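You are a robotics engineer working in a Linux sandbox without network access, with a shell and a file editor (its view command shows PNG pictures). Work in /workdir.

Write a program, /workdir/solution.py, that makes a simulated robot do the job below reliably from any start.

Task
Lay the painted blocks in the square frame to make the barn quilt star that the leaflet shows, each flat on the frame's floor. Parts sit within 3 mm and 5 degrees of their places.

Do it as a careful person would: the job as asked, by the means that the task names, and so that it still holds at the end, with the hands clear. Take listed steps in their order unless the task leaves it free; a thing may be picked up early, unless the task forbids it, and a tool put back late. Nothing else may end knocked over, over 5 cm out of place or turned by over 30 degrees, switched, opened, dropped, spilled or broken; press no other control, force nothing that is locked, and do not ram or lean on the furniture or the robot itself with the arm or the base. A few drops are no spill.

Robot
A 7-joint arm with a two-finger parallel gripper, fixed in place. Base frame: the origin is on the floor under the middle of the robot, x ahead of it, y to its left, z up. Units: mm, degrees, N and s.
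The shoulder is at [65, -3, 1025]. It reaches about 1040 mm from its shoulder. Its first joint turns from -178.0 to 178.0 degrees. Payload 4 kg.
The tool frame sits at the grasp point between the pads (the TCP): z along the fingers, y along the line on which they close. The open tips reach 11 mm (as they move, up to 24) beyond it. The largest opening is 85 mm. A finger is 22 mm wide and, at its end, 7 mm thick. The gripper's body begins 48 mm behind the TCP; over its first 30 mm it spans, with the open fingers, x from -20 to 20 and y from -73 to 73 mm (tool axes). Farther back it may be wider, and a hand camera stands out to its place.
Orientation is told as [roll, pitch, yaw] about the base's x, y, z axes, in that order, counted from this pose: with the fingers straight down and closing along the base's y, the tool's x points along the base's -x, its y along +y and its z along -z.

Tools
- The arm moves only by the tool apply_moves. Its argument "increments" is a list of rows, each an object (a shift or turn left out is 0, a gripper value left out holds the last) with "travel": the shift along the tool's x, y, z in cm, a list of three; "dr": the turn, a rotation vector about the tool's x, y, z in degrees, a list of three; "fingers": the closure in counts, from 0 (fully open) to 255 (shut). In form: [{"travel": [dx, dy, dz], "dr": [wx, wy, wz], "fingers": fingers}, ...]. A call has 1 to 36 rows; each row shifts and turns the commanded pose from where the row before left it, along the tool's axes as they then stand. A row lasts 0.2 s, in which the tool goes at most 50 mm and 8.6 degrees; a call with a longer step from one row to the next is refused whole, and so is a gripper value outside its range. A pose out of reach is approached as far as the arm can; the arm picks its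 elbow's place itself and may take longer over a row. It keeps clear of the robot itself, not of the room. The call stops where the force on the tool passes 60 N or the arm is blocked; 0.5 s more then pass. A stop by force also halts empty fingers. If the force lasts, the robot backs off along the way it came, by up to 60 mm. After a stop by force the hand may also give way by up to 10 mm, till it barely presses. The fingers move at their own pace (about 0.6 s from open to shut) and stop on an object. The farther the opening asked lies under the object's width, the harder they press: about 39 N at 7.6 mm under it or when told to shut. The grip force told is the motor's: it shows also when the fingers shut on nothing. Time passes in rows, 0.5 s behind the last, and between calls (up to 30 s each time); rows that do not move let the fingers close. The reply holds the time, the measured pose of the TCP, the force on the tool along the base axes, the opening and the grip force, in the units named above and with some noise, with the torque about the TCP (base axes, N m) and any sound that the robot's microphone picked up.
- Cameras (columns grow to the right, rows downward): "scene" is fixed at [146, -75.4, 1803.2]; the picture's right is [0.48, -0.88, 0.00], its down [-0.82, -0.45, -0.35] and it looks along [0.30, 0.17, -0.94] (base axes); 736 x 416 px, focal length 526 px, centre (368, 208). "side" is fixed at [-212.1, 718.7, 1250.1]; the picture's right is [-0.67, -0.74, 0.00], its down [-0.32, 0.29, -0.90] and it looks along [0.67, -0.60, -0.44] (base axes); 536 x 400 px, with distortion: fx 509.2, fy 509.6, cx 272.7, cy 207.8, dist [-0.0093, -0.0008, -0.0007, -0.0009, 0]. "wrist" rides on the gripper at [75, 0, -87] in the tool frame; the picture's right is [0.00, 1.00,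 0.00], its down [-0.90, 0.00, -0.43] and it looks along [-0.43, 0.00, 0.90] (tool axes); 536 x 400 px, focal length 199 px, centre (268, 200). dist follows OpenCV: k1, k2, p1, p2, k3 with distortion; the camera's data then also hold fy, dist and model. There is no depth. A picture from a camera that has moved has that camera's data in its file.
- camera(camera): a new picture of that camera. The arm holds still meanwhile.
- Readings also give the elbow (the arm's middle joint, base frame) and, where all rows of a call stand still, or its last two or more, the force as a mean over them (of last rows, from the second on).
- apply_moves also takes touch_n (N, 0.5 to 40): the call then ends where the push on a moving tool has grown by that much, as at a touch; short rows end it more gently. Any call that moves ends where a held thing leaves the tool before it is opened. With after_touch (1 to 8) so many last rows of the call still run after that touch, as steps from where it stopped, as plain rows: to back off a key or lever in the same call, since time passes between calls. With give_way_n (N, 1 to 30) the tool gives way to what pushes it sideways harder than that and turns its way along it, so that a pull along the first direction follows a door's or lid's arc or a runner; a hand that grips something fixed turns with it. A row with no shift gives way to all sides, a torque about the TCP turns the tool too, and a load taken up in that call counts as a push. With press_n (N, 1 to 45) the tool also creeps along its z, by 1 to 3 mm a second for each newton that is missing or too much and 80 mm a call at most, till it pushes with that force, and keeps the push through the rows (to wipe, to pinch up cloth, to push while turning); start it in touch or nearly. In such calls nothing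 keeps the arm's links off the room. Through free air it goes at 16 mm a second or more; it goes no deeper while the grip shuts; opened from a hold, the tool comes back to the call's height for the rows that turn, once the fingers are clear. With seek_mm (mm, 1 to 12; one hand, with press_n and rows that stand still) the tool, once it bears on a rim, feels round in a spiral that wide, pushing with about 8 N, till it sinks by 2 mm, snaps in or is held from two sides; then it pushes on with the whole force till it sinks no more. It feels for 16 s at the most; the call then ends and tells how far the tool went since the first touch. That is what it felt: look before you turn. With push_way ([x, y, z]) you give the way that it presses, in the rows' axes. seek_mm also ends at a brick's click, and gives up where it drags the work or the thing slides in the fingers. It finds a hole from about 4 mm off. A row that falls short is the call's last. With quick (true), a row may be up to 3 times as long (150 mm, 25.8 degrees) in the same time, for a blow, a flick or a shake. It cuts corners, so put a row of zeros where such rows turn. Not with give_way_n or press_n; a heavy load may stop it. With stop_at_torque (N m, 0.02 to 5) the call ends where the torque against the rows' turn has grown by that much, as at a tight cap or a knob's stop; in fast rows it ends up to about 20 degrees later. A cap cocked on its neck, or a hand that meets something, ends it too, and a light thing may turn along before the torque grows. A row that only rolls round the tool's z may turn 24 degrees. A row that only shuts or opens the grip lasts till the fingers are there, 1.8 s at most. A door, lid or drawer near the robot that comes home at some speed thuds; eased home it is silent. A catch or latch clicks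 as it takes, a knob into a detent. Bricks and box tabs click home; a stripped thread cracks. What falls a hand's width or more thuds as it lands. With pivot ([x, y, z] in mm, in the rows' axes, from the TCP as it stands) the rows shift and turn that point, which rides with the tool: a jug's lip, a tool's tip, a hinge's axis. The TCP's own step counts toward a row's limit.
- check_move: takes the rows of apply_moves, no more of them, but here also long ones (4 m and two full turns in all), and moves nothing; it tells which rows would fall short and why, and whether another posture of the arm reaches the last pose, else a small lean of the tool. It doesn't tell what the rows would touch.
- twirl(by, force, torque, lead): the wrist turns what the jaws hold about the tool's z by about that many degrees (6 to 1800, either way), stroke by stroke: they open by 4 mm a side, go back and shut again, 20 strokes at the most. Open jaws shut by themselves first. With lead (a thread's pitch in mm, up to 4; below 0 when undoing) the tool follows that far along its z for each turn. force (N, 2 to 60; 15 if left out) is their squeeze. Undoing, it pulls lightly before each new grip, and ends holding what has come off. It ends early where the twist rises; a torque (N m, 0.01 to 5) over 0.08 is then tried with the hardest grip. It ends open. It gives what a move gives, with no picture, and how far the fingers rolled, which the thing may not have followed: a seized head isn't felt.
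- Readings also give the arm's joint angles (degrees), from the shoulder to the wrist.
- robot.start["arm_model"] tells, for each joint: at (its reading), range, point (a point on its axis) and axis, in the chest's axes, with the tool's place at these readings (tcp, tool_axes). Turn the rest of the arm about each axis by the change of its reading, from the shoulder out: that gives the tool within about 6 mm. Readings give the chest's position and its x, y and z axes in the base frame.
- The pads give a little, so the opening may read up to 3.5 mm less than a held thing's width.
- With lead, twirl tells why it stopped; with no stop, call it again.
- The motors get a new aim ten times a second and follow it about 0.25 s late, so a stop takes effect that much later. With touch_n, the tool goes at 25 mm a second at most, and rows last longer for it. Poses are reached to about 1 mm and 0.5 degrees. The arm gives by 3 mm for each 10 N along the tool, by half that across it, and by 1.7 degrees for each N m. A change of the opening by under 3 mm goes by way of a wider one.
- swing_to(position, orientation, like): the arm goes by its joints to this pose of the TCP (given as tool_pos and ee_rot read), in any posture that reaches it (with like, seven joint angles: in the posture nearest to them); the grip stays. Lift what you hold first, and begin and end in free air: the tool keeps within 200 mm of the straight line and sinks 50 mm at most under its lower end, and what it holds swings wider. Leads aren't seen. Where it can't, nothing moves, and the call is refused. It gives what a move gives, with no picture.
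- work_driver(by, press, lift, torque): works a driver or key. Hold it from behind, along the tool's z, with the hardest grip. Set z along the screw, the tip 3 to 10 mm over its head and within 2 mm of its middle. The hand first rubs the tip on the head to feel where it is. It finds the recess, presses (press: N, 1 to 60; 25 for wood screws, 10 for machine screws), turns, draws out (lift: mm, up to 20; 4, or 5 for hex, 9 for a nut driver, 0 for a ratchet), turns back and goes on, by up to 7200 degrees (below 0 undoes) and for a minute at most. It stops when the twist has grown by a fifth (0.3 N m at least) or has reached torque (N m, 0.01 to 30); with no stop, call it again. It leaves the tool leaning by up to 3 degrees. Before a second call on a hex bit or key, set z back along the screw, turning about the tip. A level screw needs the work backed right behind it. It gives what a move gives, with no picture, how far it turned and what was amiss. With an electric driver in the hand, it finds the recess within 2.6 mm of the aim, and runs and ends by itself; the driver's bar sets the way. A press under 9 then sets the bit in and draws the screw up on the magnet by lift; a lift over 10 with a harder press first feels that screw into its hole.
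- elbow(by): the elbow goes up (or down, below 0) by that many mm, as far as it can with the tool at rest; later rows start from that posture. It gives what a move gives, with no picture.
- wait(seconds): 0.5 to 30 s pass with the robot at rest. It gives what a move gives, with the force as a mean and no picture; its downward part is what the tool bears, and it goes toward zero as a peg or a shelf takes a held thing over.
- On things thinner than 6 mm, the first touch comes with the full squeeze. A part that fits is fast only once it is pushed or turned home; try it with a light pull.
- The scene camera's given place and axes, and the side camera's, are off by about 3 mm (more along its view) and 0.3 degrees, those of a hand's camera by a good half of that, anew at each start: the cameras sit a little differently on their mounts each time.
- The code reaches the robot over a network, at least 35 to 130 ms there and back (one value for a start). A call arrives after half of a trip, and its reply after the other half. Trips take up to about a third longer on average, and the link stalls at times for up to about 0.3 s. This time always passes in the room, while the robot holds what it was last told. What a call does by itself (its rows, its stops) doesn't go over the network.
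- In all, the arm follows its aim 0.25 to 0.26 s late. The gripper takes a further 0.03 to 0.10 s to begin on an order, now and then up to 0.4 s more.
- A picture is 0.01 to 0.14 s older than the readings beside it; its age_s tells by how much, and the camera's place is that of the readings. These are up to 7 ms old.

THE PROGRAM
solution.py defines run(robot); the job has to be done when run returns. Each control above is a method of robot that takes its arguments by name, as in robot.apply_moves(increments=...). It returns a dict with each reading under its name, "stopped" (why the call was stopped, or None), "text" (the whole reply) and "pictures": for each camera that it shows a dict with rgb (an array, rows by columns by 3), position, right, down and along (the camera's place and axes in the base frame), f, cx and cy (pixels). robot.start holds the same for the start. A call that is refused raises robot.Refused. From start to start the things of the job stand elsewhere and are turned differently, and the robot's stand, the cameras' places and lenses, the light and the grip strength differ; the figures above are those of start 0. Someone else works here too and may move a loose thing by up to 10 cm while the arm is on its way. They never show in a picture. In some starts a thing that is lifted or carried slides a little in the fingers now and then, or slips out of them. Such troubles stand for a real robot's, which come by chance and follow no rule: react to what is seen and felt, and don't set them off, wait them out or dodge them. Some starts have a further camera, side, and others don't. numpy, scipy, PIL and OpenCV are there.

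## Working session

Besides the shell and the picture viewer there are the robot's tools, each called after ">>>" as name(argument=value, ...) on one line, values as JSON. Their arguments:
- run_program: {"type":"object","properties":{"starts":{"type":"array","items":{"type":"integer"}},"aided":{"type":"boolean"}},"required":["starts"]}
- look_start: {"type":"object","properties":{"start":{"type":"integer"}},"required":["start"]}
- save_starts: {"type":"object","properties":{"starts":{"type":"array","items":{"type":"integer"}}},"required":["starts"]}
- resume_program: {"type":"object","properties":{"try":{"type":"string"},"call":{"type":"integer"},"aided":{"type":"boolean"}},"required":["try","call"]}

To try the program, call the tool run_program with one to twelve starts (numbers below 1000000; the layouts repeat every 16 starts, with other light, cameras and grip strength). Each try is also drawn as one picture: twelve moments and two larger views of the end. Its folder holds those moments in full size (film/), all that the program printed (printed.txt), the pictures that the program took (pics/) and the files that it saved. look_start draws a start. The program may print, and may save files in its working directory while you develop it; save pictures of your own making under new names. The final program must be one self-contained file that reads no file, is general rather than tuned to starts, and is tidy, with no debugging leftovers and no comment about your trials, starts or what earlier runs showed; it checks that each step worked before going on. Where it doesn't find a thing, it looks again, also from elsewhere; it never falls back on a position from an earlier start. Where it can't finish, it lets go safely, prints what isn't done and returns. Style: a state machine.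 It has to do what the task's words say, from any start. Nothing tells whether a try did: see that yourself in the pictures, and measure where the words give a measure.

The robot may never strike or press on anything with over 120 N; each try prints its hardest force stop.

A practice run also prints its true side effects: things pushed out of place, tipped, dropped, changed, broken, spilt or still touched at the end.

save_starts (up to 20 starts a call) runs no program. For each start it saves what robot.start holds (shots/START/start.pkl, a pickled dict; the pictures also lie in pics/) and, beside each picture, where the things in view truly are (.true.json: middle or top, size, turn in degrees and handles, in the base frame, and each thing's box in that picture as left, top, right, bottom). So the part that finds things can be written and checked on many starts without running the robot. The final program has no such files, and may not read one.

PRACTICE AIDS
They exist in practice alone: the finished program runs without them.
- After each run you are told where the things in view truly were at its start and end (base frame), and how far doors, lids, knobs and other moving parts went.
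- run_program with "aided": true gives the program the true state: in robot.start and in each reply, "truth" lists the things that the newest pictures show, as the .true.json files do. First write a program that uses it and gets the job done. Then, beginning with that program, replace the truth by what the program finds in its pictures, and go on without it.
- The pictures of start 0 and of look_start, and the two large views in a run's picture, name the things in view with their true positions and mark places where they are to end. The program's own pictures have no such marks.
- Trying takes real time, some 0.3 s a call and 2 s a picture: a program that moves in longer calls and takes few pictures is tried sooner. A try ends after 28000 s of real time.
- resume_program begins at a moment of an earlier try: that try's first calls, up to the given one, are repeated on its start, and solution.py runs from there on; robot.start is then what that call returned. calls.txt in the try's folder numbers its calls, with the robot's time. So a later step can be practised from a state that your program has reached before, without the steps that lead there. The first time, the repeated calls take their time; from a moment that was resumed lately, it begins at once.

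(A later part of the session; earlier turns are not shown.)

```bash
cd /workdir; cat src/4_scene.py
```

```text
# ---------------------------------------------------------------- what is on the table

def pattern(*parts):
    """Points, each with a score for every colour that a picture may show there."""
    scores = [[values.get(colour, 0.0) for colour in range(8)] for points, values in parts for _ in points]
    return np.vstack([points for points, _ in parts]), np.array(scores)


FRAME_PATTERN = pattern(
    (at_height(np.vstack([along_outline(square(FRAME_SIDE - inset), 14) for inset in (10, 28)]), RIM_HEIGHT),
     {DARK: 1, PALE: 0.3, TABLE: -2, WOOD: -0.5}),
    (at_height(np.vstack([along_outline(square(side), 20) for side in (90, 160)]), RIM_HEIGHT),
     {WOOD: 1, RED: 1, BLUE: 1, YELLOW: 1, PALE: 0.3, TABLE: -2, DARK: -0.5}),
    (at_height(along_outline(square(FRAME_SIDE + 14), 14), RIM_HEIGHT), {TABLE: 1, WOOD: 0.3, DARK: -0.5}))
BORDER = along_outline(SHEET * [0.975, 0.965] + [0, 5], 10)
AROUND = along_outline(SHEET * [1.03, 1.04] - [0, 6], 10)
LEAFLET_PATTERN = pattern(
    (on_sheet(BORDER[BORDER[:, 1] < 200]), {PALE: 1, DARK: 0.5, TABLE: -2}),
    (on_sheet(over_outline(SHEET, 45, 20)), {PALE: 0.5, DARK: 0.5, RED: 1, BLUE: 1, WOOD: 0.5, TABLE: -2}),
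    (on_sheet(AROUND[AROUND[:, 1] < 200]), {TABLE: 1, PALE: -0.5}))


def pattern_score(views, marks):
    points, scores = marks
    return lambda poses: sum(scores[np.arange(len(points)), view.label_at(view.project(apply(poses, points)))].sum(axis=1)
                             for view in views)


def agreement(view, marks, pose, others):
    """The share of a pattern that is in sight, and its mean score there."""
    points, scores = apply(pose, marks[0]), marks[1]
    seen = view.sees(points, others)
    return seen.mean(), scores[seen, view.label_at(view.project(points[seen]))].sum() / max(seen.sum(), 1)


def blobs(mask, least):
    """The pixels (column, row) of each patch of a mask, the largest first."""
    mask = cv2.morphologyEx(mask.astype(np.uint8), cv2.MORPH_OPEN, np.ones((3, 3), np.uint8))
    _, numbers, stats, _ = cv2.connectedComponentsWithStats(mask, connectivity=4)
    order = [k for k in np.argsort(-stats[:, 4]) if k and stats[k, 4] >= least]
    return [np.argwhere(numbers == k)[:, ::-1] for k in order]


class Scene:
    """The frame, the leaflet and the blocks, kept up to date from each picture."""

    SURE = 0.58

    def __init__(self):
        self.frame = self.leaflet = None
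        self.frame_lost = False
        self.untouched = True  # till the first block is lifted, all lie flat, so that one view tells a block's pose
        self.blocks = []
        self.spots = np.stack(np.meshgrid(*[np.arange(-1100.0, 1101, 10)] * 2), axis=-1)
        self.tabletop = np.zeros(self.spots.shape[:2], bool)

    @property
    def table(self):
        return self.frame.place[2]

    def things(self, *but):
        return [thing for thing in [self.frame, self.leaflet, *self.blocks] if thing and thing not in but]

    def missing(self):
        return [kind for kind in BLOCKS if sum(block.kind is kind and block.known for block in self.blocks) < kind.count]

    def in_frame(self, point, margin=0.0):
        return abs(apply(inverse(self.frame.pose), point)[:2]).max() < FRAME_OPENING / 2 + margin

    def in_front_of(self, block):
        """The things that may hide a block's top."""
        return self.things(block, self.frame if self.in_frame(block.place, 20) else None)

    def flattened(self, pose):
        """The pose set flat on the table or on the frame's floor."""
        return pose_of([*pose[:2, 3], self.table + FLOOR_HEIGHT * self.in_frame(pose[:3, 3])], yaw_of(pose))

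    def lies_flat(self, block):
        return norm(difference(block.pose, self.flattened(block.pose))) < 0.5

    def find_frame(self, view):
        """Finds the empty frame, and from its size the table's height."""
        for pixels in blobs(view.labels == WOOD, 800):
            corners = view.on_level(pixels, view.eye[2] - 100)
            middle, sides, yaw = cv2.minAreaRect(corners[:, :2].astype(np.float32))
            depth = 100 * FRAME_OPENING / max(sides)
            if min(sides) < 0.75 * max(sides) or not 200 < depth < 800:
                continue
            place = view.eye + (np.append(middle, corners[0, 2]) - view.eye) * depth / 100 - FLOOR_HEIGHT * UP
            pose, _ = search(pattern_score([view], FRAME_PATTERN), pose_of(place, yaw), [25, 25, 30, 0, 0, 10])
            fit = Fit(Thing(FRAME, pose), [view], [], [10, 10, 20, 0, 0, 5])
            share, score = agreement(view, FRAME_PATTERN, fit.pose, [])
            if share > 0.85 and score > 0.7 and fit.support > 0.6:
                self.frame = Thing(FRAME, fit.pose)
                return

    def find_leaflet(self, view):
        """Finds the leaflet, which stands behind the frame and faces the robot."""
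        score = pattern_score([view], LEAFLET_PATTERN)
        bearing = np.degrees(np.arctan2(self.frame.place[1], self.frame.place[0]))
        pose, _ = search(score, pose_of(self.frame.place + 230 * heading(bearing), bearing), [280, 280, 0, 0, 0, 60], 6000)
        pose, _ = search(score, pose, [30, 30, 0, 0, 0, 8])
        share, score = agreement(view, LEAFLET_PATTERN, pose, [])
        if share > 0.7 and score > 0.7:
            self.leaflet = Thing(LEAFLET, pose)

    def update(self, view, held=None):
        spots = np.dstack([self.spots, np.full(self.tabletop.shape, self.table)])
        self.tabletop |= (view.label_at(view.project(spots)) == TABLE) & view.looks_down_on(spots)
        self.follow_leaflet(view)
        self.follow_frame(view, held)
        if self.frame_lost:
            return
        for block in self.blocks[:]:
            if block is not held:
                self.follow_block(view, block)
        for kind in (CENTRE, POINT, CORNER, SIDE):
            self.find_blocks(view, kind)

    def follow_leaflet(self, view):
        others = self.things(self.leaflet)
        share, score = agreement(view, LEAFLET_PATTERN, self.leaflet.pose, others)
        if share > 0.3 and score < 0.55:
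            pose, _ = search(pattern_score([view], LEAFLET_PATTERN), self.leaflet.pose, [110, 110, 0, 0, 0, 25], 3000)
            share, score = agreement(view, LEAFLET_PATTERN, pose, others)
            if share > 0.3 and score > 0.75:
                self.leaflet.pose = pose

    def follow_frame(self, view, held):
        """Fits the frame anew, and moves the blocks in it along. frame.sure tells whether this view pinned it down."""
        frame = self.frame
        inside = [block for block in self.blocks if block is not held and self.in_frame(block.place, 20)]
        others = self.things(frame, *inside)
        frame.sure = False
        expected, found = agreement(view, FRAME_PATTERN, frame.pose, others)
        if expected < 0.2:
            return
        for moved in (False, True):
            pose = frame.pose
            if moved:
                pose, _ = search(pattern_score([view], FRAME_PATTERN), pose, [120, 120, 0, 0, 0, 45], 5000, 7)
            shift = pose @ inverse(frame.pose)
            carried = [Thing(block.kind, shift @ block.pose) for block in inside]
            fit = Fit(Thing(FRAME, pose), [view], others + carried, [4, 4, 0, 0, 0, 2], (6, 3, 1.5))
            share, score = agreement(view, FRAME_PATTERN, fit.pose, others)
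            pinned = norm(fit.doubt[:2]) < 1.0
            if score > 0.65 and fit.support > 0.4 and (not moved or pinned and share > 0.25):
                if pinned:
                    self.move_frame(fit.pose, inside)
                    frame.sure, self.frame_lost = norm(fit.doubt[:2]) < 0.5, False
                return
        self.frame_lost |= found < 0.45 and view.looks_down_on(frame.place)

    def move_frame(self, pose, inside):
        shift = pose @ inverse(self.frame.pose)
        for thing in [self.frame, *inside]:
            thing.pose = shift @ thing.pose

    def showing(self, view, block):
        """The share of a block's upper faces that is in sight, and the shares of that in its colour and in the ground's."""
        upward = block.kind.probe_normals @ block.pose[2, :3] > 0.5
        probes, colours = apply(block.pose, block.kind.probes[upward]), block.kind.probe_colours[upward]
        labels = view.label_at(view.project(probes))
        right = (labels == colours) | (labels == block.kind.colour) | (colours == YELLOW) & (labels == WOOD)
        bare = ~right & np.isin(labels, (TABLE, WOOD))
        seen = view.sees(probes, self.in_front_of(block))
        return seen.mean(), right[seen].sum() / max(seen.sum(), 1), bare[seen].sum() / max(seen.sum(), 1)

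    def follow_block(self, view, block):
        """Refines a block's pose, or forgets it if it is no longer there. One in the frame may merely be covered."""
        share, right, bare = self.showing(view, block)
        distance, inside = norm(block.place - view.eye), self.in_frame(block.place)
        if share < 0.6 or not view.looks_down_on(block.place):
            return
        if right > 0.9 and distance > max(1.1 * block.seen_from, 220):
            return
        if right < 0.6 and (distance < 1.5 * block.seen_from or right < 0.3):
            block.sure = False
            if bare > 0.4 or not (inside and block.known):
                self.blocks.remove(block)
        elif (block.known or self.untouched) and (self.frame.sure or not inside):
            fit = self.fit_again(view, block)
            if fit.support > self.SURE:
                block.pose, block.seen_from = fit.pose, distance
                block.known = block.sure = True
            elif share > 0.9 and distance < 220 and fit.support < (0.35 if inside else 0.5):
                block.sure = False

    def fit_again(self, view, block):
        """Fits a block in one view, close to where it was."""
        others, inside = self.things(block), self.in_frame(block.place)
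        if not self.lies_flat(block):
            return Fit(block, [view], others, [1, 1, 0.3, 0.5, 0.5, 2])
        fit = Fit(block, [view], others, (0.7 if inside else 3) * ON_A_LEVEL)
        if fit.support > 0.75:
            return fit
        wider = Fit(block, [view], others, 3 * ON_A_LEVEL, (6, 3, 1.5)) if inside else self.fit_flat(view, block, 14)
        return best_fit([fit, wider], 0.1)

    def follow_held(self, view, block):
        """Refines the pose of the block in the fingers. Returns whether it has slid or turned there."""
        others = self.things(block)
        level = Fit(block, [view], others, [1.5, 1.5, 0.3, 0.3, 0.3, 2])
        fit = level
        if level.support < 0.75:
            fit = best_fit([level, Fit(block, [view], others, [3, 3, 3, 5, 5, 5], (5, 3, 2, 1.5))], 0.3)
        if fit.support < 0.45:
            pose, _ = search(self.outline_score([view], block), block.pose, [10, 10, 8, 15, 15, 10], 1500, 8)
            fit = best_fit([fit, Fit(Thing(block.kind, pose), [view], others, [2, 2, 2, 4, 4, 4])], 0.2)
        if fit.support < 0.4:
            return True
        step = difference(fit.pose, block.pose)
        slid = fit is not level or norm(step[:3]) > 1.6 or norm(step[3:]) > 2.5
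        poor_contrast = self.in_frame(block.place, 20) and not slid
        block.pose = nudged(block.pose, step * (0.4 if poor_contrast else 1.0))
        return slid

    def free_spots(self, block, arm):
        """Places on the table with room for a block and the open fingers, the best first."""
        inland = cv2.distanceTransform(self.tabletop.astype(np.uint8), cv2.DIST_L2, 3) * 10
        chosen = (inland > 25) & (self.spots % 20 == 0).all(axis=-1)
        spots = at_height(self.spots[chosen], self.table + 5)
        room = np.min([thing.distance(spots) for thing in self.things(block)] + [inland[chosen] + 10], axis=0)
        awkward = np.maximum(abs(arm.bearing(spots)[1] - 500) - 120, 0)
        value = 6 * np.minimum(room, block.kind.radius + 40) - 0.2 * norm(spots - block.place) - 3 * awkward
        order = np.argsort(-value)
        return spots[order[room[order] > block.kind.radius + 6][:150], :2]

    def outline_score(self, views, block):
        """Scores poses of a block by how well its outline takes in the unexplained pixels of its colour."""
        others = self.in_front_of(block)
        sums = []
        for view in views:
            covered = view.covered_by(others)
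            for solid in block.kind.solids:
                own = view.labels == solid.colour
                weights = np.where(own, 1.0, np.where(covered, -0.2, -1.0))
                weights[own & self.explained(view, solid.colour, block, 0) | (view.labels == HIDDEN)] = 0
                if block.kind is CENTRE and solid.colour == RED:
                    weights[view.labels == YELLOW] = 1
                sums.append((view, solid, np.pad(weights.cumsum(axis=1), ((0, 0), (1, 0)))))
        return lambda poses: sum(view.enclosed(rows, solid, poses) for view, solid, rows in sums)

    def explained(self, view, colour, but=None, margin=2.0):
        """The pixels where a colour is no sign of a further block."""
        alike = [block for block in self.blocks if block is not but and colour in block.kind.probe_colours]
        mask = view.covered_by(alike, margin) | view.covered_by([self.leaflet], margin + 1)
        if colour == PALE:
            mask |= ~view.outline(at_height(self.table_outline(), self.table))
        return mask

    def table_outline(self):
        solid = cv2.erode(self.tabletop.astype(np.uint8), np.ones((3, 3), np.uint8)) > 0
        hull = cv2.convexHull(np.vstack([self.spots[solid], self.frame.place[:2]]).astype(np.float32))[:, 0]
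        return along_outline(hull.astype(float), 15) if len(hull) > 2 else hull

    def fit_flat(self, view, block, reach):
        turn = 180 // len(block.kind.turns)
        pose, _ = search(self.outline_score([view], block), block.pose, [reach, reach, 0, 0, 0, turn], 100 + 3 * turn)
        return Fit(Thing(block.kind, pose), [view], self.things(block), 3 * ON_A_LEVEL)

    def find_blocks(self, view, kind):
        """Adds the blocks of a kind that the view shows and that are not known yet."""
        solid = kind.solids[-1]
        top = cv2.contourArea(solid.corners[-len(solid.corners) // 2:, :2].astype(np.float32))
        for pixels in blobs((view.labels == solid.colour) & ~self.explained(view, solid.colour), 25):
            middle = view.on_level(pixels.mean(axis=0), self.table + FLOOR_HEIGHT + solid.middle[2])
            level = self.table + FLOOR_HEIGHT * self.in_frame(middle)
            middle = view.on_level(pixels.mean(axis=0), level + solid.middle[2])
            depth = (middle - view.eye) @ view.pose[:3, 2]
            size = len(pixels) * (depth / view.focal) ** 2 / top
            if not 0.3 < size < 7 or not view.looks_down_on(middle):
                continue
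            if kind is not CENTRE and not self.on_table(view, pixels):
                continue
            block = Thing(kind, pose_of([*middle[:2], level]), seen_from=norm(middle - view.eye))
            fit = self.fit_flat(view, block, 25)
            block.pose, fits = fit.pose, fit.support > self.SURE
            block.known = block.sure = fits and self.untouched
            share, right, _ = self.showing(view, block)
            likely = share > 0.55 and (right > 0.7 if fits else right > 0.5 and kind in self.missing())
            if likely and (kind is not SIDE or self.stands_alone(view, block)):
                self.add(block)

    def guess_at(self, kind, views, near):
        """Guesses at a block that may lie anyhow: where the views agree on more of its colour than the known blocks have."""
        across, heights = np.arange(-220, 221, 5.0), self.table + np.arange(6, 90, 5.0)
        points = np.stack(np.meshgrid(near[0] + across, near[1] + across, heights), axis=-1)
        votes = np.zeros(points.shape[:-1])
        for view in views:
            fresh = (view.labels == kind.colour) & ~self.explained(view, kind.colour, margin=1.0)
            votes += view.label_at(view.project(points), fresh)
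        chosen = votes > 0
        for view in views:
            other = view.label_at(view.project(points[chosen])) != kind.colour
            votes[chosen] -= 1.5 * (other & view.sees(points[chosen], self.things(self.frame)))
        votes[chosen] *= np.min([thing.distance(points[chosen]) for thing in self.things(self.frame)], axis=0) > 0
        votes = ndimage.gaussian_filter(np.maximum(votes, 0), 1.3, mode="constant")
        if votes.max() < 0.15:
            return None
        self.blocks.append(Thing(kind, pose_of(points.reshape(-1, 3)[votes.argmax()] - kind.height / 2 * UP)))
        return self.blocks[-1]

    def add(self, block):
        """Takes a block in, unless it would share its room with one that is better known."""
        rivals = [other for other in self.blocks
                  if min(other.distance(block.middle), block.distance(other.middle)) < 0.5]
        if block.kind is CENTRE and block.sure or all(block.sure and not other.sure for other in rivals):
            self.blocks = [other for other in self.blocks if other not in rivals] + [block]

    def stands_alone(self, view, block):
        """Whether a pale block is more than a corner of some larger pale surface."""
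        ring = view.covered_by([block], 6) & ~view.covered_by([block], 2.5) & (view.labels != HIDDEN)
        ring &= ~view.covered_by([self.leaflet, self.frame] + [other for other in self.blocks if other.kind is SIDE])
        return (view.labels[ring] == PALE).sum() <= 0.3 * ring.sum()

    def on_table(self, view, pixels):
        """Whether a patch is set in the table or the frame, and is neither part of the room nor of the centre block."""
        patch = np.zeros(view.labels.shape, np.uint8)
        patch[pixels[:, 1], pixels[:, 0]] = 1
        ring = (cv2.dilate(patch, np.ones((11, 11), np.uint8)) > cv2.dilate(patch, np.ones((5, 5), np.uint8)))
        ring &= (view.labels != HIDDEN) & ~view.covered_by(self.blocks, 1)
        if (view.labels[ring] == YELLOW).sum() > 5:
            return False
        return ring.sum() < 10 or ((view.labels == TABLE) | view.covered_by([self.frame]))[ring].mean() > 0.4

    def refit(self, block, views):
        """Fits a block in several views: flat, unless its edges clearly say otherwise."""
        others = self.things(block)
        free = Fit(block, views, others, [3, 3, 3, 6, 6, 6], (4, 2, 1.5))
        free.pose = max((free.pose @ flip for flip in block.kind.flips), key=lambda pose: pose[2, 2])
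        start = block.pose if self.lies_flat(block) else self.flattened(free.pose)
        flat = Fit(Thing(block.kind, start), views, others, 2 * ON_A_LEVEL, (4, 2, 1.5))
        step = difference(free.pose, flat.pose)
        fit = flat if abs(step[2]) < 2.5 and norm(step[3:5]) < 4 else best_fit([flat, free], 0.2)
        block.pose, block.sure = fit.pose, fit.support > 0.45
        block.known |= block.sure
        block.seen_from = min(norm(view.eye - block.place) for view in views)

    def measure(self, views):
        """Fits the frame and the blocks in it in several views at once."""
        inside = [block for block in self.blocks if self.in_frame(block.place, 20)]
        self.move_frame(Fit(self.frame, views, self.things(self.frame), 2 * ON_A_LEVEL).pose, inside)
        for block in inside:
            self.refit(block, views)

    def examine(self, block, views):
        """Finds a block's pose from several views, however it lies, or forgets it."""
        self.blocks = [other for other in self.blocks if other is not block
                       and (other.known or other.kind is not block.kind or norm(other.middle - block.middle) > 55)]
        score = self.outline_score(views, block)
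        lower = pose_of((0, 0, -block.kind.height / 2))
        faces = block.kind.solids[0].normals[{CENTRE: [0], CORNER: [0, 2]}.get(block.kind, [0, 2, 4])]
        poses = [block.pose]
        for face in np.repeat(faces, 5, axis=0):
            start = pose_of(block.middle) @ set_down(face)
            pose, _ = search(lambda poses: score(poses @ lower), start, [22, 22, 22, 30, 30, 180], 1500)
            poses.append(search(lambda poses: score(poses @ lower), pose, [8, 8, 8, 25, 25, 25], 200, 8)[0] @ lower)
        fits = [Fit(Thing(block.kind, pose), views, self.things(), [3, 3, 3, 6, 6, 6], (4, 3, 2, 1.5)) for pose in poses]
        values = score(np.array([fit.pose for fit in fits]))
        block.pose = fits[np.argmax(values / max(values.max(), 1) + [2 * fit.support for fit in fits])].pose
        self.refit(block, views)
        if block.sure:
            self.add(block)
```

```bash
cd /workdir; cat src/5_plan.py
```

```text
# ---------------------------------------------------------------- grips, places and room for the hand

MOST_LEAN = 63


@functools.lru_cache(maxsize=None)
def hand_shape(opening):
    """The faces of the hand's convex parts, where each part's faces begin, and the corners."""
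    parts = [np.vstack(part) for part in gripper_parts(opening)]
    parts.append(np.vstack([slab(76, -50, 50, z) for z in (-70, -350)]) + [26, 0, 0])
    faces = [np.unique(ConvexHull(part).equations.round(5), axis=0) for part in parts]
    return np.vstack(faces), np.cumsum([0] + [len(part) for part in faces[:-1]]), np.vstack(parts)


def lowest_point(hand, opening):
    return apply(hand, hand_shape(round(opening))[2])[:, 2].min()


def rolled_upright(hand):
    """Poses that stand a leaning, open hand upright about its lower fingertip, which backs away a little meanwhile."""
    tip = min(apply(hand, [[0, side * OPENINGS[-1] / 2, TIP_REACH[-1]] for side in (-1, 1)]), key=lambda tip: tip[2])
    turn, away = difference(set_down(hand[:3, 2]), np.eye(4))[3:], hand[:3, 2] * [-12, -12, 0]
    return [pose_of(tip + share * away, tilt=share * turn) @ pose_of(-tip) @ hand for share in (0.25, 0.5, 0.75, 1)]


@functools.lru_cache(maxsize=None)
def tipped_downs(kind):
    """Directions in a block's frame such that, with one of them pointing down, it sinks flat when it is let go."""
    downs = at_height(over_outline(kind.outline, 1.5, 5), 0) - kind.solids[0].middle
    downs /= norm(downs)[:, None]
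    return downs[angle_between(downs, -UP) < 36]


def ways_down(kind, hand, width):
    """How a block can be set on the table with the hand at this pose in its frame, the best way first.

    Each way is a cost, the direction in the block's frame that points down and whether the block is then tipped.
    One that is held by its two faces is tipped so far that it sinks flat, or else set on a side again."""
    def sticks_out(downs, opening):
        return (apply(hand, hand_shape(round(opening))[2]) @ downs.T).max(axis=0) - (kind.corners @ downs.T).max(axis=0)

    def best(downs, costs, tipped):
        lean = angle_between(downs, hand[:3, 2])
        costs = np.where((lean < MOST_LEAN) & (sticks_out(downs, width + 10) < -1), costs + lean / 2, np.inf)
        return costs.min(), downs[costs.argmin()], tipped

    ways = [best(-UP[None], 0, False), best(kind.solids[0].normals[2:], 75, False)]
    if abs(hand[2, 1]) > 0.8:
        downs = tipped_downs(kind)
        ways.append(best(downs, 20 + 2 * np.maximum(sticks_out(downs, OPENINGS[-1]) + 2, 0), True))
    return sorted((way for way in ways if way[0] < np.inf), key=lambda way: way[0])


class Grip:
    """A pose of the hand in a block's frame, the width between the pads and a cost for choosing it."""

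    def __init__(self, kind, tips, width, cost):
        self.hand, self.width = backed(tips, tip_reach(width)), width
        self.lean = lean_of(tips)
        self.cost = cost + min((way[0] for way in ways_down(kind, self.hand, width)), default=np.inf)


def top_grips(kind, holds):
    """Every way to make the holds (spot, yaw, width, depth, cost) from above: from either side, upright or leaning."""
    grips = []
    for (spot, yaw, width, depth, cost), turn, side, lean in itertools.product(holds, kind.turns[:2], (0, 180), range(-72, 73, 8)):
        slope = abs(np.sin(np.radians(lean)))
        tips = turn @ hand_pose([*spot, kind.height - depth + 3 * slope], yaw + side) @ pose_of(tilt=(0, lean, 0))
        grips.append(Grip(kind, backed(tips, -7 * slope ** 3), width, cost))
    return grips


def face_grips(kind):
    """Grips on the two flat faces of a block that lies on its side."""
    solid, grips = kind.solids[0], []
    for angle, short, aside, side in itertools.product(range(0, 360, 15), (4, 12), (0, -8, 8), (-90, 90)):
        tips = pose_of(solid.middle, angle) @ pose_of((-short, aside, 0), tilt=(0, 90, 0)) @ pose_of(yaw=side)
        if solid.distance(apply(tips, [[-4, 0, -6], [4, 0, -6]])).max() < 0:
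            grips.append(Grip(kind, tips, kind.height, (short + abs(aside)) / 3))
    return grips


def leg_holds(height, cost):
    """One pad flat on a triangle's short side, the other on the opposite corner."""
    return [((side * (height / 2 - 3), -3), side * 45, height * np.sqrt(2), 9, cost) for side in (-1, 1)]


# The red triangles meet apex to apex, so the second of a pair is held by its two sharp corners. The last has
# neighbours at all its corners; it is held by its very top, lowered well into its gap and let go the rest of the way.
GRIPS = {kind: sorted((grip for grip in grips if grip.cost < np.inf), key=lambda grip: grip.cost) for kind, grips in {
    CORNER: top_grips(CORNER, [((shift, 0), 0, 44, 8, abs(shift) / 3) for shift in (0, -10, 10)]) + face_grips(CORNER),
    SIDE: top_grips(SIDE, [((0, 0), 0, 43.3, 8, 0)] + leg_holds(43, 12)) + face_grips(SIDE),
    CENTRE: top_grips(CENTRE, [((0, 0), 45, 44, 13, 0)]),
    POINT: top_grips(POINT, [((0, 0), 0, 30.4, 8, 0), ((0, 0), 0, 30.4, 5.5, 2), ((0, -19), 90, 58.5, 9, 3),
                             ((0, -9), 90, 58.5, 9, 6)] + leg_holds(30, 14)) + face_grips(POINT),
}.items()}


class Slot:
    """A block's place in the frame, and the aim, which lies a little outward to leave more room for the red points."""

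    def __init__(self, kind, quarter, spot, yaw, outward):
        self.kind = kind
        self.place, self.aim = (pose_of(yaw=quarter) @ pose_of([*point, FLOOR_HEIGHT], yaw)
                                for point in (spot, np.add(spot, outward)))

    def nearest(self, frame, block, local):
        """Of the like poses that the place or the aim stands for, the one nearest to the block."""
        return min((frame.pose @ local @ turn for turn in self.kind.turns),
                   key=lambda pose: norm(difference(block.pose, pose)[3:]))

    def holds(self, frame, block, shift, turn):
        error = difference(block.pose, self.nearest(frame, block, self.place))
        return block.kind is self.kind and norm(error[:3]) < shift and norm(error[3:]) < turn


def star():
    """The places in the leaflet's order, the red points going once round the star."""
    side = 2 * UNIT - (GAP + SIDE.corners[:, 0].max()) / 2
    inward = UNIT / 2 - (GAP + POINT.corners[:, 0].max()) / np.sqrt(8)
    return ([Slot(CORNER, quarter, (1.5 * UNIT, 1.5 * UNIT), 0, (0.9, 0.9)) for quarter in QUARTERS]
            + [Slot(SIDE, quarter, (side, 0), 90, (1.1, 0)) for quarter in QUARTERS]
            + [Slot(CENTRE, 0, (0, 0), 0, (0, 0))]
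            + [Slot(POINT, quarter, *place) for quarter in QUARTERS
               for place in (((UNIT + inward, UNIT - inward), 45, (0.6, 0.3)),
                             ((UNIT - inward, UNIT + inward), -135, (0.3, 0.6)))])


class Obstacles:
    """The surfaces that the hand has to keep clear of."""

    PLENTY = 8.0

    def __init__(self, scene, *but):
        self.table = scene.table
        self.leaflet = apply(scene.leaflet.pose, LEAFLET.surface)
        self.points = np.vstack([apply(thing.pose, thing.kind.surface) for thing in scene.things(scene.leaflet, *but)])

    def gap(self, points, hand, opening):
        faces, starts, _ = hand_shape(round(opening))
        local = apply(inverse(hand), points)
        local = local[(abs(local[:, :2]) < 135).all(axis=1) & (local[:, 2] < 55)]
        return np.maximum.reduceat(local @ faces[:, :3].T + faces[:, 3], starts, axis=1).min() if len(local) else np.inf

    def from_leaflet(self, hand, opening):
        return self.gap(self.leaflet, hand, opening) - 14

    def room(self, hand, opening):
        """The gap between the hand at this pose and the nearest thing, up to PLENTY."""
        lowest = lowest_point(hand, opening)
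        high = self.points[self.points[:, 2] > lowest - self.PLENTY]
        return min(self.PLENTY, 1.5 * (lowest - self.table), self.gap(high, hand, opening), self.from_leaflet(hand, opening))

    def top_near(self, place, radius):
        return self.points[norm(self.points[:, :2] - place[:2]) < radius, 2].max(initial=self.table)


def gaps_around(scene, block, poses):
    """For each pose of a block in the frame, its gaps to the walls and to each neighbour."""
    solid = block.kind.solids[0]
    corners = apply(poses, solid.corners)
    gaps = list(FRAME_OPENING / 2 - abs(apply(inverse(scene.frame.pose) @ poses, solid.corners)[..., :2]).max(axis=1).T)
    for other in neighbours(scene, block, poses[0]):
        body = other.kind.solids[0]
        theirs = apply(inverse(poses), apply(other.pose, body.corners))
        ours = apply(inverse(other.pose), corners.reshape(-1, 3)).reshape(corners.shape)
        gaps.append(np.maximum((ours @ body.normals[2:].T - body.offsets[2:]).min(axis=1).max(axis=1),
                               (theirs @ solid.normals[2:].T - solid.offsets[2:]).min(axis=1).max(axis=1)))
    return np.array(gaps)


def neighbours(scene, block, pose):
    """The blocks that lie close beside a block at this pose."""
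    points = apply(pose, block.kind.points)
    return [other for other in scene.blocks if other is not block and other.distance(points).min() < 7]


def best_seat(scene, block, aim):
    """The pose close to the aim that keeps the most room to the walls and to the neighbours, and its narrowest gap."""
    def score(poses):
        tight = np.maximum(2.0 - gaps_around(scene, block, poses), 0)
        away = ((apply(poses, block.kind.corners) - apply(aim, block.kind.corners)) ** 2).sum(axis=-1).mean(axis=-1)
        return -(tight ** 2).sum(axis=0) - 0.25 * away

    pose, _ = search(score, aim, [1.5, 1.5, 0, 0, 0, 1.5], 150, 4)
    return pose, gaps_around(scene, block, pose[None]).min()
```

```bash
cd /workdir; sed -n 1,330p src/6_job.py
```

```text
# ---------------------------------------------------------------- the job

class GiveUp(Exception):
    """The job cannot be finished."""


class Job:
    """The state machine: each state is a method that returns the next state."""

    TWIST_LIMIT = 165
    TOUCH = 2.5
    IN_PLACE, NEARLY_IN_PLACE = (2.3, 3.8), (7.0, 12.0)  # mm and degrees
    DROP_COST = 30
    SLIDE_LAG = 0.8
    RETRY_OFFSETS = [(0, 0), (0, 0), (0.6, 0.6), (-0.6, -0.6), (0.6, -0.6), (-0.6, 0.6)]

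    def __init__(self, robot):
        self.robot, self.arm, self.scene = robot, Arm(robot), Scene()
        picture = robot.start["pictures"]["wrist"]
        camera = pose_of(picture["position"])
        camera[:3, :3] = Rotation.from_matrix(np.transpose([picture[axis] for axis in ("right", "down", "along")])).as_matrix()
        self.mount = inverse(self.arm.pose) @ camera
        self.table_tint = None
        self.slots = star()
        self.slot = self.block = self.goal = None
        self.grip = self.in_hand = None
        self.direct, self.opening = True, 85.0
        self.slid = self.tipped = self.measured = False
        self.tries = collections.Counter()
        self.setbacks = collections.Counter()

    def run(self):
        state = self.begin
        while state:
            try:
                self.count("steps", 2000)
                state = state()
            except Slipped:
                state = self.recover_from_slip
            except (Blocked, self.robot.Refused, ValueError, cv2.error):
                state = self.back_off
            except GiveUp as reason:
                state = self.give_up(reason)

    def count(self, what, limit):
        self.tries[what] += 1
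        if self.tries[what] > limit:
            raise GiveUp(f"too many {what}")

    # ---- looking and travelling

    @property
    def held(self):
        return self.block if self.in_hand is not None else None

    def picture(self):
        picture = self.robot.camera(camera="wrist")["pictures"]["wrist"]
        return View(picture, self.arm.pose, self.arm.opening, self.mount, self.table_tint)

    def look(self):
        """Takes a picture and brings the scene, and the held block's place in the hand, up to date."""
        view = self.picture()
        if self.held:
            self.held.pose = self.arm.pose @ self.in_hand
            self.slid |= self.scene.follow_held(view, self.held)
            self.in_hand = inverse(self.arm.pose) @ self.held.pose
        self.scene.update(view, self.held)
        return view

    def look_from_all_sides(self, point, twists, slant):
        views = []
        for twist in sorted(twists, reverse=bool(self.arm.twist(self.arm.aim) > 0)):
            self.travel(self.looking_at(point, 175, twist, slant), opening=85)
            views.append(self.look())
        return views

    def look_round_frame(self):
        frame = self.scene.frame
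        twists = wrap(np.add(QUARTERS, yaw_of(frame.pose) - self.arm.bearing(frame.place)[0])).clip(-155, 155)
        return self.look_from_all_sides(frame.place + RIM_HEIGHT * UP, twists, 0.6)

    def obstacles(self):
        return Obstacles(self.scene, self.held)

    def hover(self, hand, obstacles=None):
        """The pose raised as far as needed for the hand, and what it holds, to pass over everything there."""
        scene = self.scene
        lowest, radius = lowest_point(hand, 40), max(65, 3 * lean_of(hand))
        if self.held:
            lowest = min(lowest, apply(hand @ self.in_hand, self.held.kind.corners)[:, 2].min())
            radius = max(radius, self.held.kind.radius + 35)
        usual = scene.table + CENTRE.height + FLOOR_HEIGHT * scene.in_frame(hand[:3, 3], radius)
        top = max((obstacles or self.obstacles()).top_near(hand[:3, 3], radius), usual)
        return raised(hand, max(0.0, top + 10 - lowest))

    def travel(self, end, opening=None):
        """Goes to a pose, over the things on the table and round the leaflet and the robot's own stand."""
        arm, obstacles = self.arm, self.obstacles()
        straight = [arm.aim] + arm.between(arm.aim, end, 30)
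        aside = np.cross(UP, end[:3, 3] - arm.aim[:3, 3])
        aside /= max(norm(aside), 1.0)
        routes = []
        for bend in (0, -60, 60, -120, 120, -180, 180, -260, 260):
            bends = bend * np.sin(np.linspace(0, np.pi, len(straight)))
            route = [self.hover(nudged(pose, [*(aside * size), 0, 0, 0]), obstacles) for pose, size in zip(straight, bends)]
            margin = min(min(obstacles.from_leaflet(pose, 85) - 10, arm.leeway(pose) / 2) for pose in route[1:-1] or route)
            routes.append((margin, route))
            if margin > 0:
                break
        arm.move(*max(routes, key=lambda item: item[0])[1], end, opening=opening)

    def reach_cost(self, hand):
        """What speaks against working at a pose; infinite where the arm cannot."""
        arm = self.arm
        twist, lean = abs(arm.twist(hand)), lean_of(hand)
        if twist + lean > self.TWIST_LIMIT or lean > MOST_LEAN + 3:
            return np.inf
        if not (arm.reaches(hand) and arm.reaches(raised(backed(hand, lean), 45))):
            return np.inf
        return twist / 100 + max(0.0, twist - 130) / 8 + lean / 8

    def looking_at(self, point, height, twist, slant=0.25):
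        """A pose within reach from which the camera, at this height over a point, has it in full view."""
        bearing, distance = self.arm.bearing(point)
        obstacles = self.obstacles()
        for short in range(0, 400, 20):
            lean = np.degrees(np.arctan2(short, height))
            hand = self.arm.facing(self.arm.shoulder * [1, 1, 0] + (max(distance, 330) - short) * heading(bearing)
                                   + (point[2] + height - 88) * UP, twist, min(lean, 35))
            hand = hand @ pose_of((slant * height - 75, 0, 0))
            if self.arm.reaches(hand) and obstacles.from_leaflet(hand, 85) > 5:
                return hand
        return self.overview(bearing)

    def overview(self, bearing, lean=12.0, distance=450.0):
        """A pose high over the table."""
        return self.arm.facing(self.arm.shoulder + distance * heading(bearing) + 85 * UP, 0, lean)

    # ---- getting ready

    def begin(self):
        arm = self.arm
        arm.move(raised(arm.aim, max(0.0, arm.shoulder[2] + 105 - arm.aim[2, 3])), opening=85)
        arm.unwind(raised(self.overview(25, 0, 400), 20))
        return self.find_frame

    def find_frame(self):
        scene = self.scene
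        for distance, lean in ((450, 12), (380, 0), (500, 22)):
            for bearing in (25, 0, 50, -30, 80, -60, -90, 110):
                self.arm.move(self.overview(bearing, lean, distance))
                view = self.picture()
                scene.find_frame(view)
                if scene.frame:
                    self.table_tint = view.table_tint
                    return self.find_leaflet
        raise GiveUp("the frame was not found")

    def find_leaflet(self):
        scene = self.scene
        bearing = self.arm.bearing(scene.frame.place)[0]
        for aside, lean, distance in ((0, 20, 470), (-15, 25, 500), (15, 25, 500), (0, 10, 400), (-35, 25, 450), (35, 25, 450)):
            self.arm.move(self.overview(bearing + aside, lean, distance))
            view = self.picture()
            scene.find_leaflet(view)
            if scene.leaflet:
                scene.update(view)
                return self.feel_floor
        raise GiveUp("the leaflet was not found")

    def feel_floor(self):
        """Touches the frame's floor, so that all heights are known against the fingertips."""
        self.count("tries to feel the frame's floor", 6)
        arm, scene = self.arm, self.scene
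        self.travel(self.looking_at(scene.frame.place, 260, 0), opening=0)
        self.look()
        floor = arm.facing(scene.frame.place + (FLOOR_HEIGHT + tip_reach(0)) * UP, 0)
        self.travel(raised(floor, 22))
        touched = arm.move(raised(floor, -14), step=1.5, touch=self.TOUCH)
        tips = arm.pose[:3, 3] - tip_reach(0) * UP
        arm.move(raised(floor, 90))
        self.look()
        if not (touched and scene.frame.sure and scene.in_frame(tips, -20)):
            return self.feel_floor
        scene.blocks, rise = [], tips[2] - FLOOR_HEIGHT - scene.table
        for thing in scene.things():
            thing.pose = raised(thing.pose, rise)
        return self.calibrate

    def calibrate(self):
        """Finds how the camera sits on the hand, from views of the frame from all sides."""
        self.count("tries to calibrate the camera", 5)
        scene, views = self.scene, []
        for twist, height, aside in ((130, 215, 0), (75, 175, 90), (20, 150, -90), (-20, 250, 120), (-75, 215, -100), (-130, 175, 0)):
            hand = self.looking_at(scene.frame.place + RIM_HEIGHT * UP, height, twist)
            shifted = hand @ pose_of((0, aside, 0))
            self.travel(shifted if self.arm.reaches(shifted) and self.obstacles().from_leaflet(shifted, 85) > 5 else hand, opening=85)
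            views.append(self.picture())
        mount, pose, support = fit_mount(scene.frame, views, [scene.leaflet], self.mount)
        if support < 0.55:
            self.travel(self.overview(self.arm.bearing(pose[:3, 3])[0]))
            self.look()
            return self.calibrate
        self.mount, scene.frame.pose, scene.blocks = mount, pose, []
        for view in views:
            scene.update(view)
        return self.survey

    def survey(self):
        """Looks over the table until every block is known, from other places each time round."""
        self.count("searches of the table", 12)
        scene, rounds = self.scene, self.tries["searches of the table"]
        bearing = self.arm.bearing(scene.frame.place)[0] + (-9, 0, 9)[rounds % 3]
        for number, (aside, lean, distance) in enumerate(((-28, 18, 470), (0, 5, 420), (28, 18, 470), (24, 30, 600), (50, 0, 430),
                                                          (-24, 30, 600), (-50, 0, 430), (0, 0, 310))):
            self.travel(self.overview(bearing + aside, lean, distance), opening=85)
            self.look()
            if not scene.missing() and (number >= 2 or rounds > 1):
                return self.choose
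        return self.search_frame if rounds > 1 else self.choose

    def regain_frame(self):
        """Looks from high up for the frame, which is not where it was."""
        self.count("searches for the frame", 12)
        bearing = self.arm.bearing(self.scene.frame.place)[0]
        for aside, lean, distance in ((0, 5, 420), (-15, 15, 480), (15, 15, 480), (0, 0, 330)):
            self.travel(self.overview(bearing + aside, lean, distance))
            self.look()
            if not self.scene.frame_lost:
                return self.carry if self.held else self.choose
        return self.regain_frame

    # ---- choosing what to move

    def occupant(self, slot, limits):
        scene = self.scene
        return next((block for block in scene.blocks if scene.lies_flat(block) and slot.holds(scene.frame, block, *limits)), None)

    def choose(self):
        """Decides what comes next: a block to put right, one to take out of the way or the next one to lay."""
        scene = self.scene
        if scene.frame_lost:
            return self.regain_frame
        laid = {self.occupant(slot, self.NEARLY_IN_PLACE): slot for slot in self.slots}
        laid.pop(None, None)
        self.slot = next((slot for slot in self.slots if slot not in laid.values()), None)
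        loose = [block for block in scene.blocks if block not in laid]
        strays = [block for block in loose if scene.in_frame(block.middle, 25)]
        if strays and self.slot:
            return self.choose_among(strays)
        doubtful = [block for block in laid if not block.sure]
        askew = [block for block, slot in laid.items() if not slot.holds(scene.frame, block, *self.IN_PLACE)] or self.crowding(laid)
        if (doubtful or askew or not self.slot) and not self.measured:
            return self.measure
        if doubtful:
            self.block = doubtful[0]
            return self.examine
        if askew:
            self.block = min(askew, key=lambda block: self.setbacks[block])
            self.slot = laid[self.block]
            self.goal = self.slot.nearest(scene.frame, self.block, self.slot.aim)
            return self.slide if self.setbacks[self.block] < 3 else self.choose_among([self.block])
        if not self.slot:
            return self.finish
        wanted = [block for block in loose if block.kind is self.slot.kind]
        return self.choose_among(wanted) if wanted else self.survey

    def crowding(self, laid):
        """The laid block that most narrows the next slot, where that has become too tight."""
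        scene = self.scene
        if not self.slot:
            return []
        next_block = Thing(self.slot.kind, scene.frame.pose @ self.slot.aim)
        beside = [block for block in neighbours(scene, next_block, next_block.pose) if block in laid and self.setbacks[block] < 2]
        if not beside or best_seat(scene, next_block, next_block.pose)[1] > 0.8:
            return []
        return [min(beside, key=lambda block: block.distance(apply(next_block.pose, next_block.kind.points)).min())]

    def choose_among(self, wanted):
        """Picks the block that is easiest to lay, else one that can be taken to a better place."""
        wanted.sort(key=lambda block: norm(block.place - self.scene.frame.place) + 200 * self.setbacks[block])
        for direct, limit in ((True, self.DROP_COST), (True, np.inf), (False, np.inf)):
            for self.block in wanted:
                if self.block.sure and self.plan(direct) < limit:
                    return self.approach
        for self.block in wanted:
            if not self.block.sure:
                return self.examine
        return self.make_room

    def seat(self, hold, width, obstacles):
        """The best way to lay a block in the slot, with the hand at hold in its frame.

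        Returns the cost, the block's pose and how far above the floor it has to be let go."""
        options = [(np.inf, None, 0)]
        for turn in self.slot.kind.turns:
            pose = self.scene.frame.pose @ self.slot.aim @ turn
            cost = self.reach_cost(pose @ hold)
            for drop in (0, 5, 8, 11) if cost < np.inf else ():
                room = obstacles.room(raised(pose @ hold, drop), width + 4.5)
                if room > 0.7:
                    options.append((cost + 3 * max(0.0, 2.5 - room) + (drop and self.DROP_COST + drop), pose, drop))
        return min(options, key=lambda option: option[0])

    def laying_cost(self, grip, obstacles):
        return self.seat(grip.hand, grip.width, obstacles)[0] if grip.lean < 20 else np.inf

    def plan(self, direct):
        """Chooses a grip on the block, one that also lays it in its slot or one that only lifts it, and returns its cost."""
        block, best = self.block, np.inf
        if direct and (block.kind is not self.slot.kind or not self.scene.lies_flat(block)):
            return best
        obstacles = Obstacles(self.scene, block)
        for grip in GRIPS[block.kind]:
            hand = block.pose @ grip.hand
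            if grip.cost > best or direct and grip.lean > 20:
                continue
            cost = (grip.cost + 4 * self.setbacks[grip] + self.reach_cost(hand)
                    + min(norm(difference(hand, self.arm.aim)[3:]) / 30, 1))
            if cost >= best:
                continue
            room, opening = max((obstacles.room(hand, grip.width + spare) - (12 - spare) / 4, grip.width + spare)
                                for spare in (5, 12))
            cost += 2 * max(0.0, 5 - room) + (0 if room > -0.7 else np.inf)
            if direct and cost < best:
                cost += self.laying_cost(grip, obstacles)
            if cost < best:
                best, self.direct, self.grip, self.opening = cost, direct, grip, opening
        return best
```

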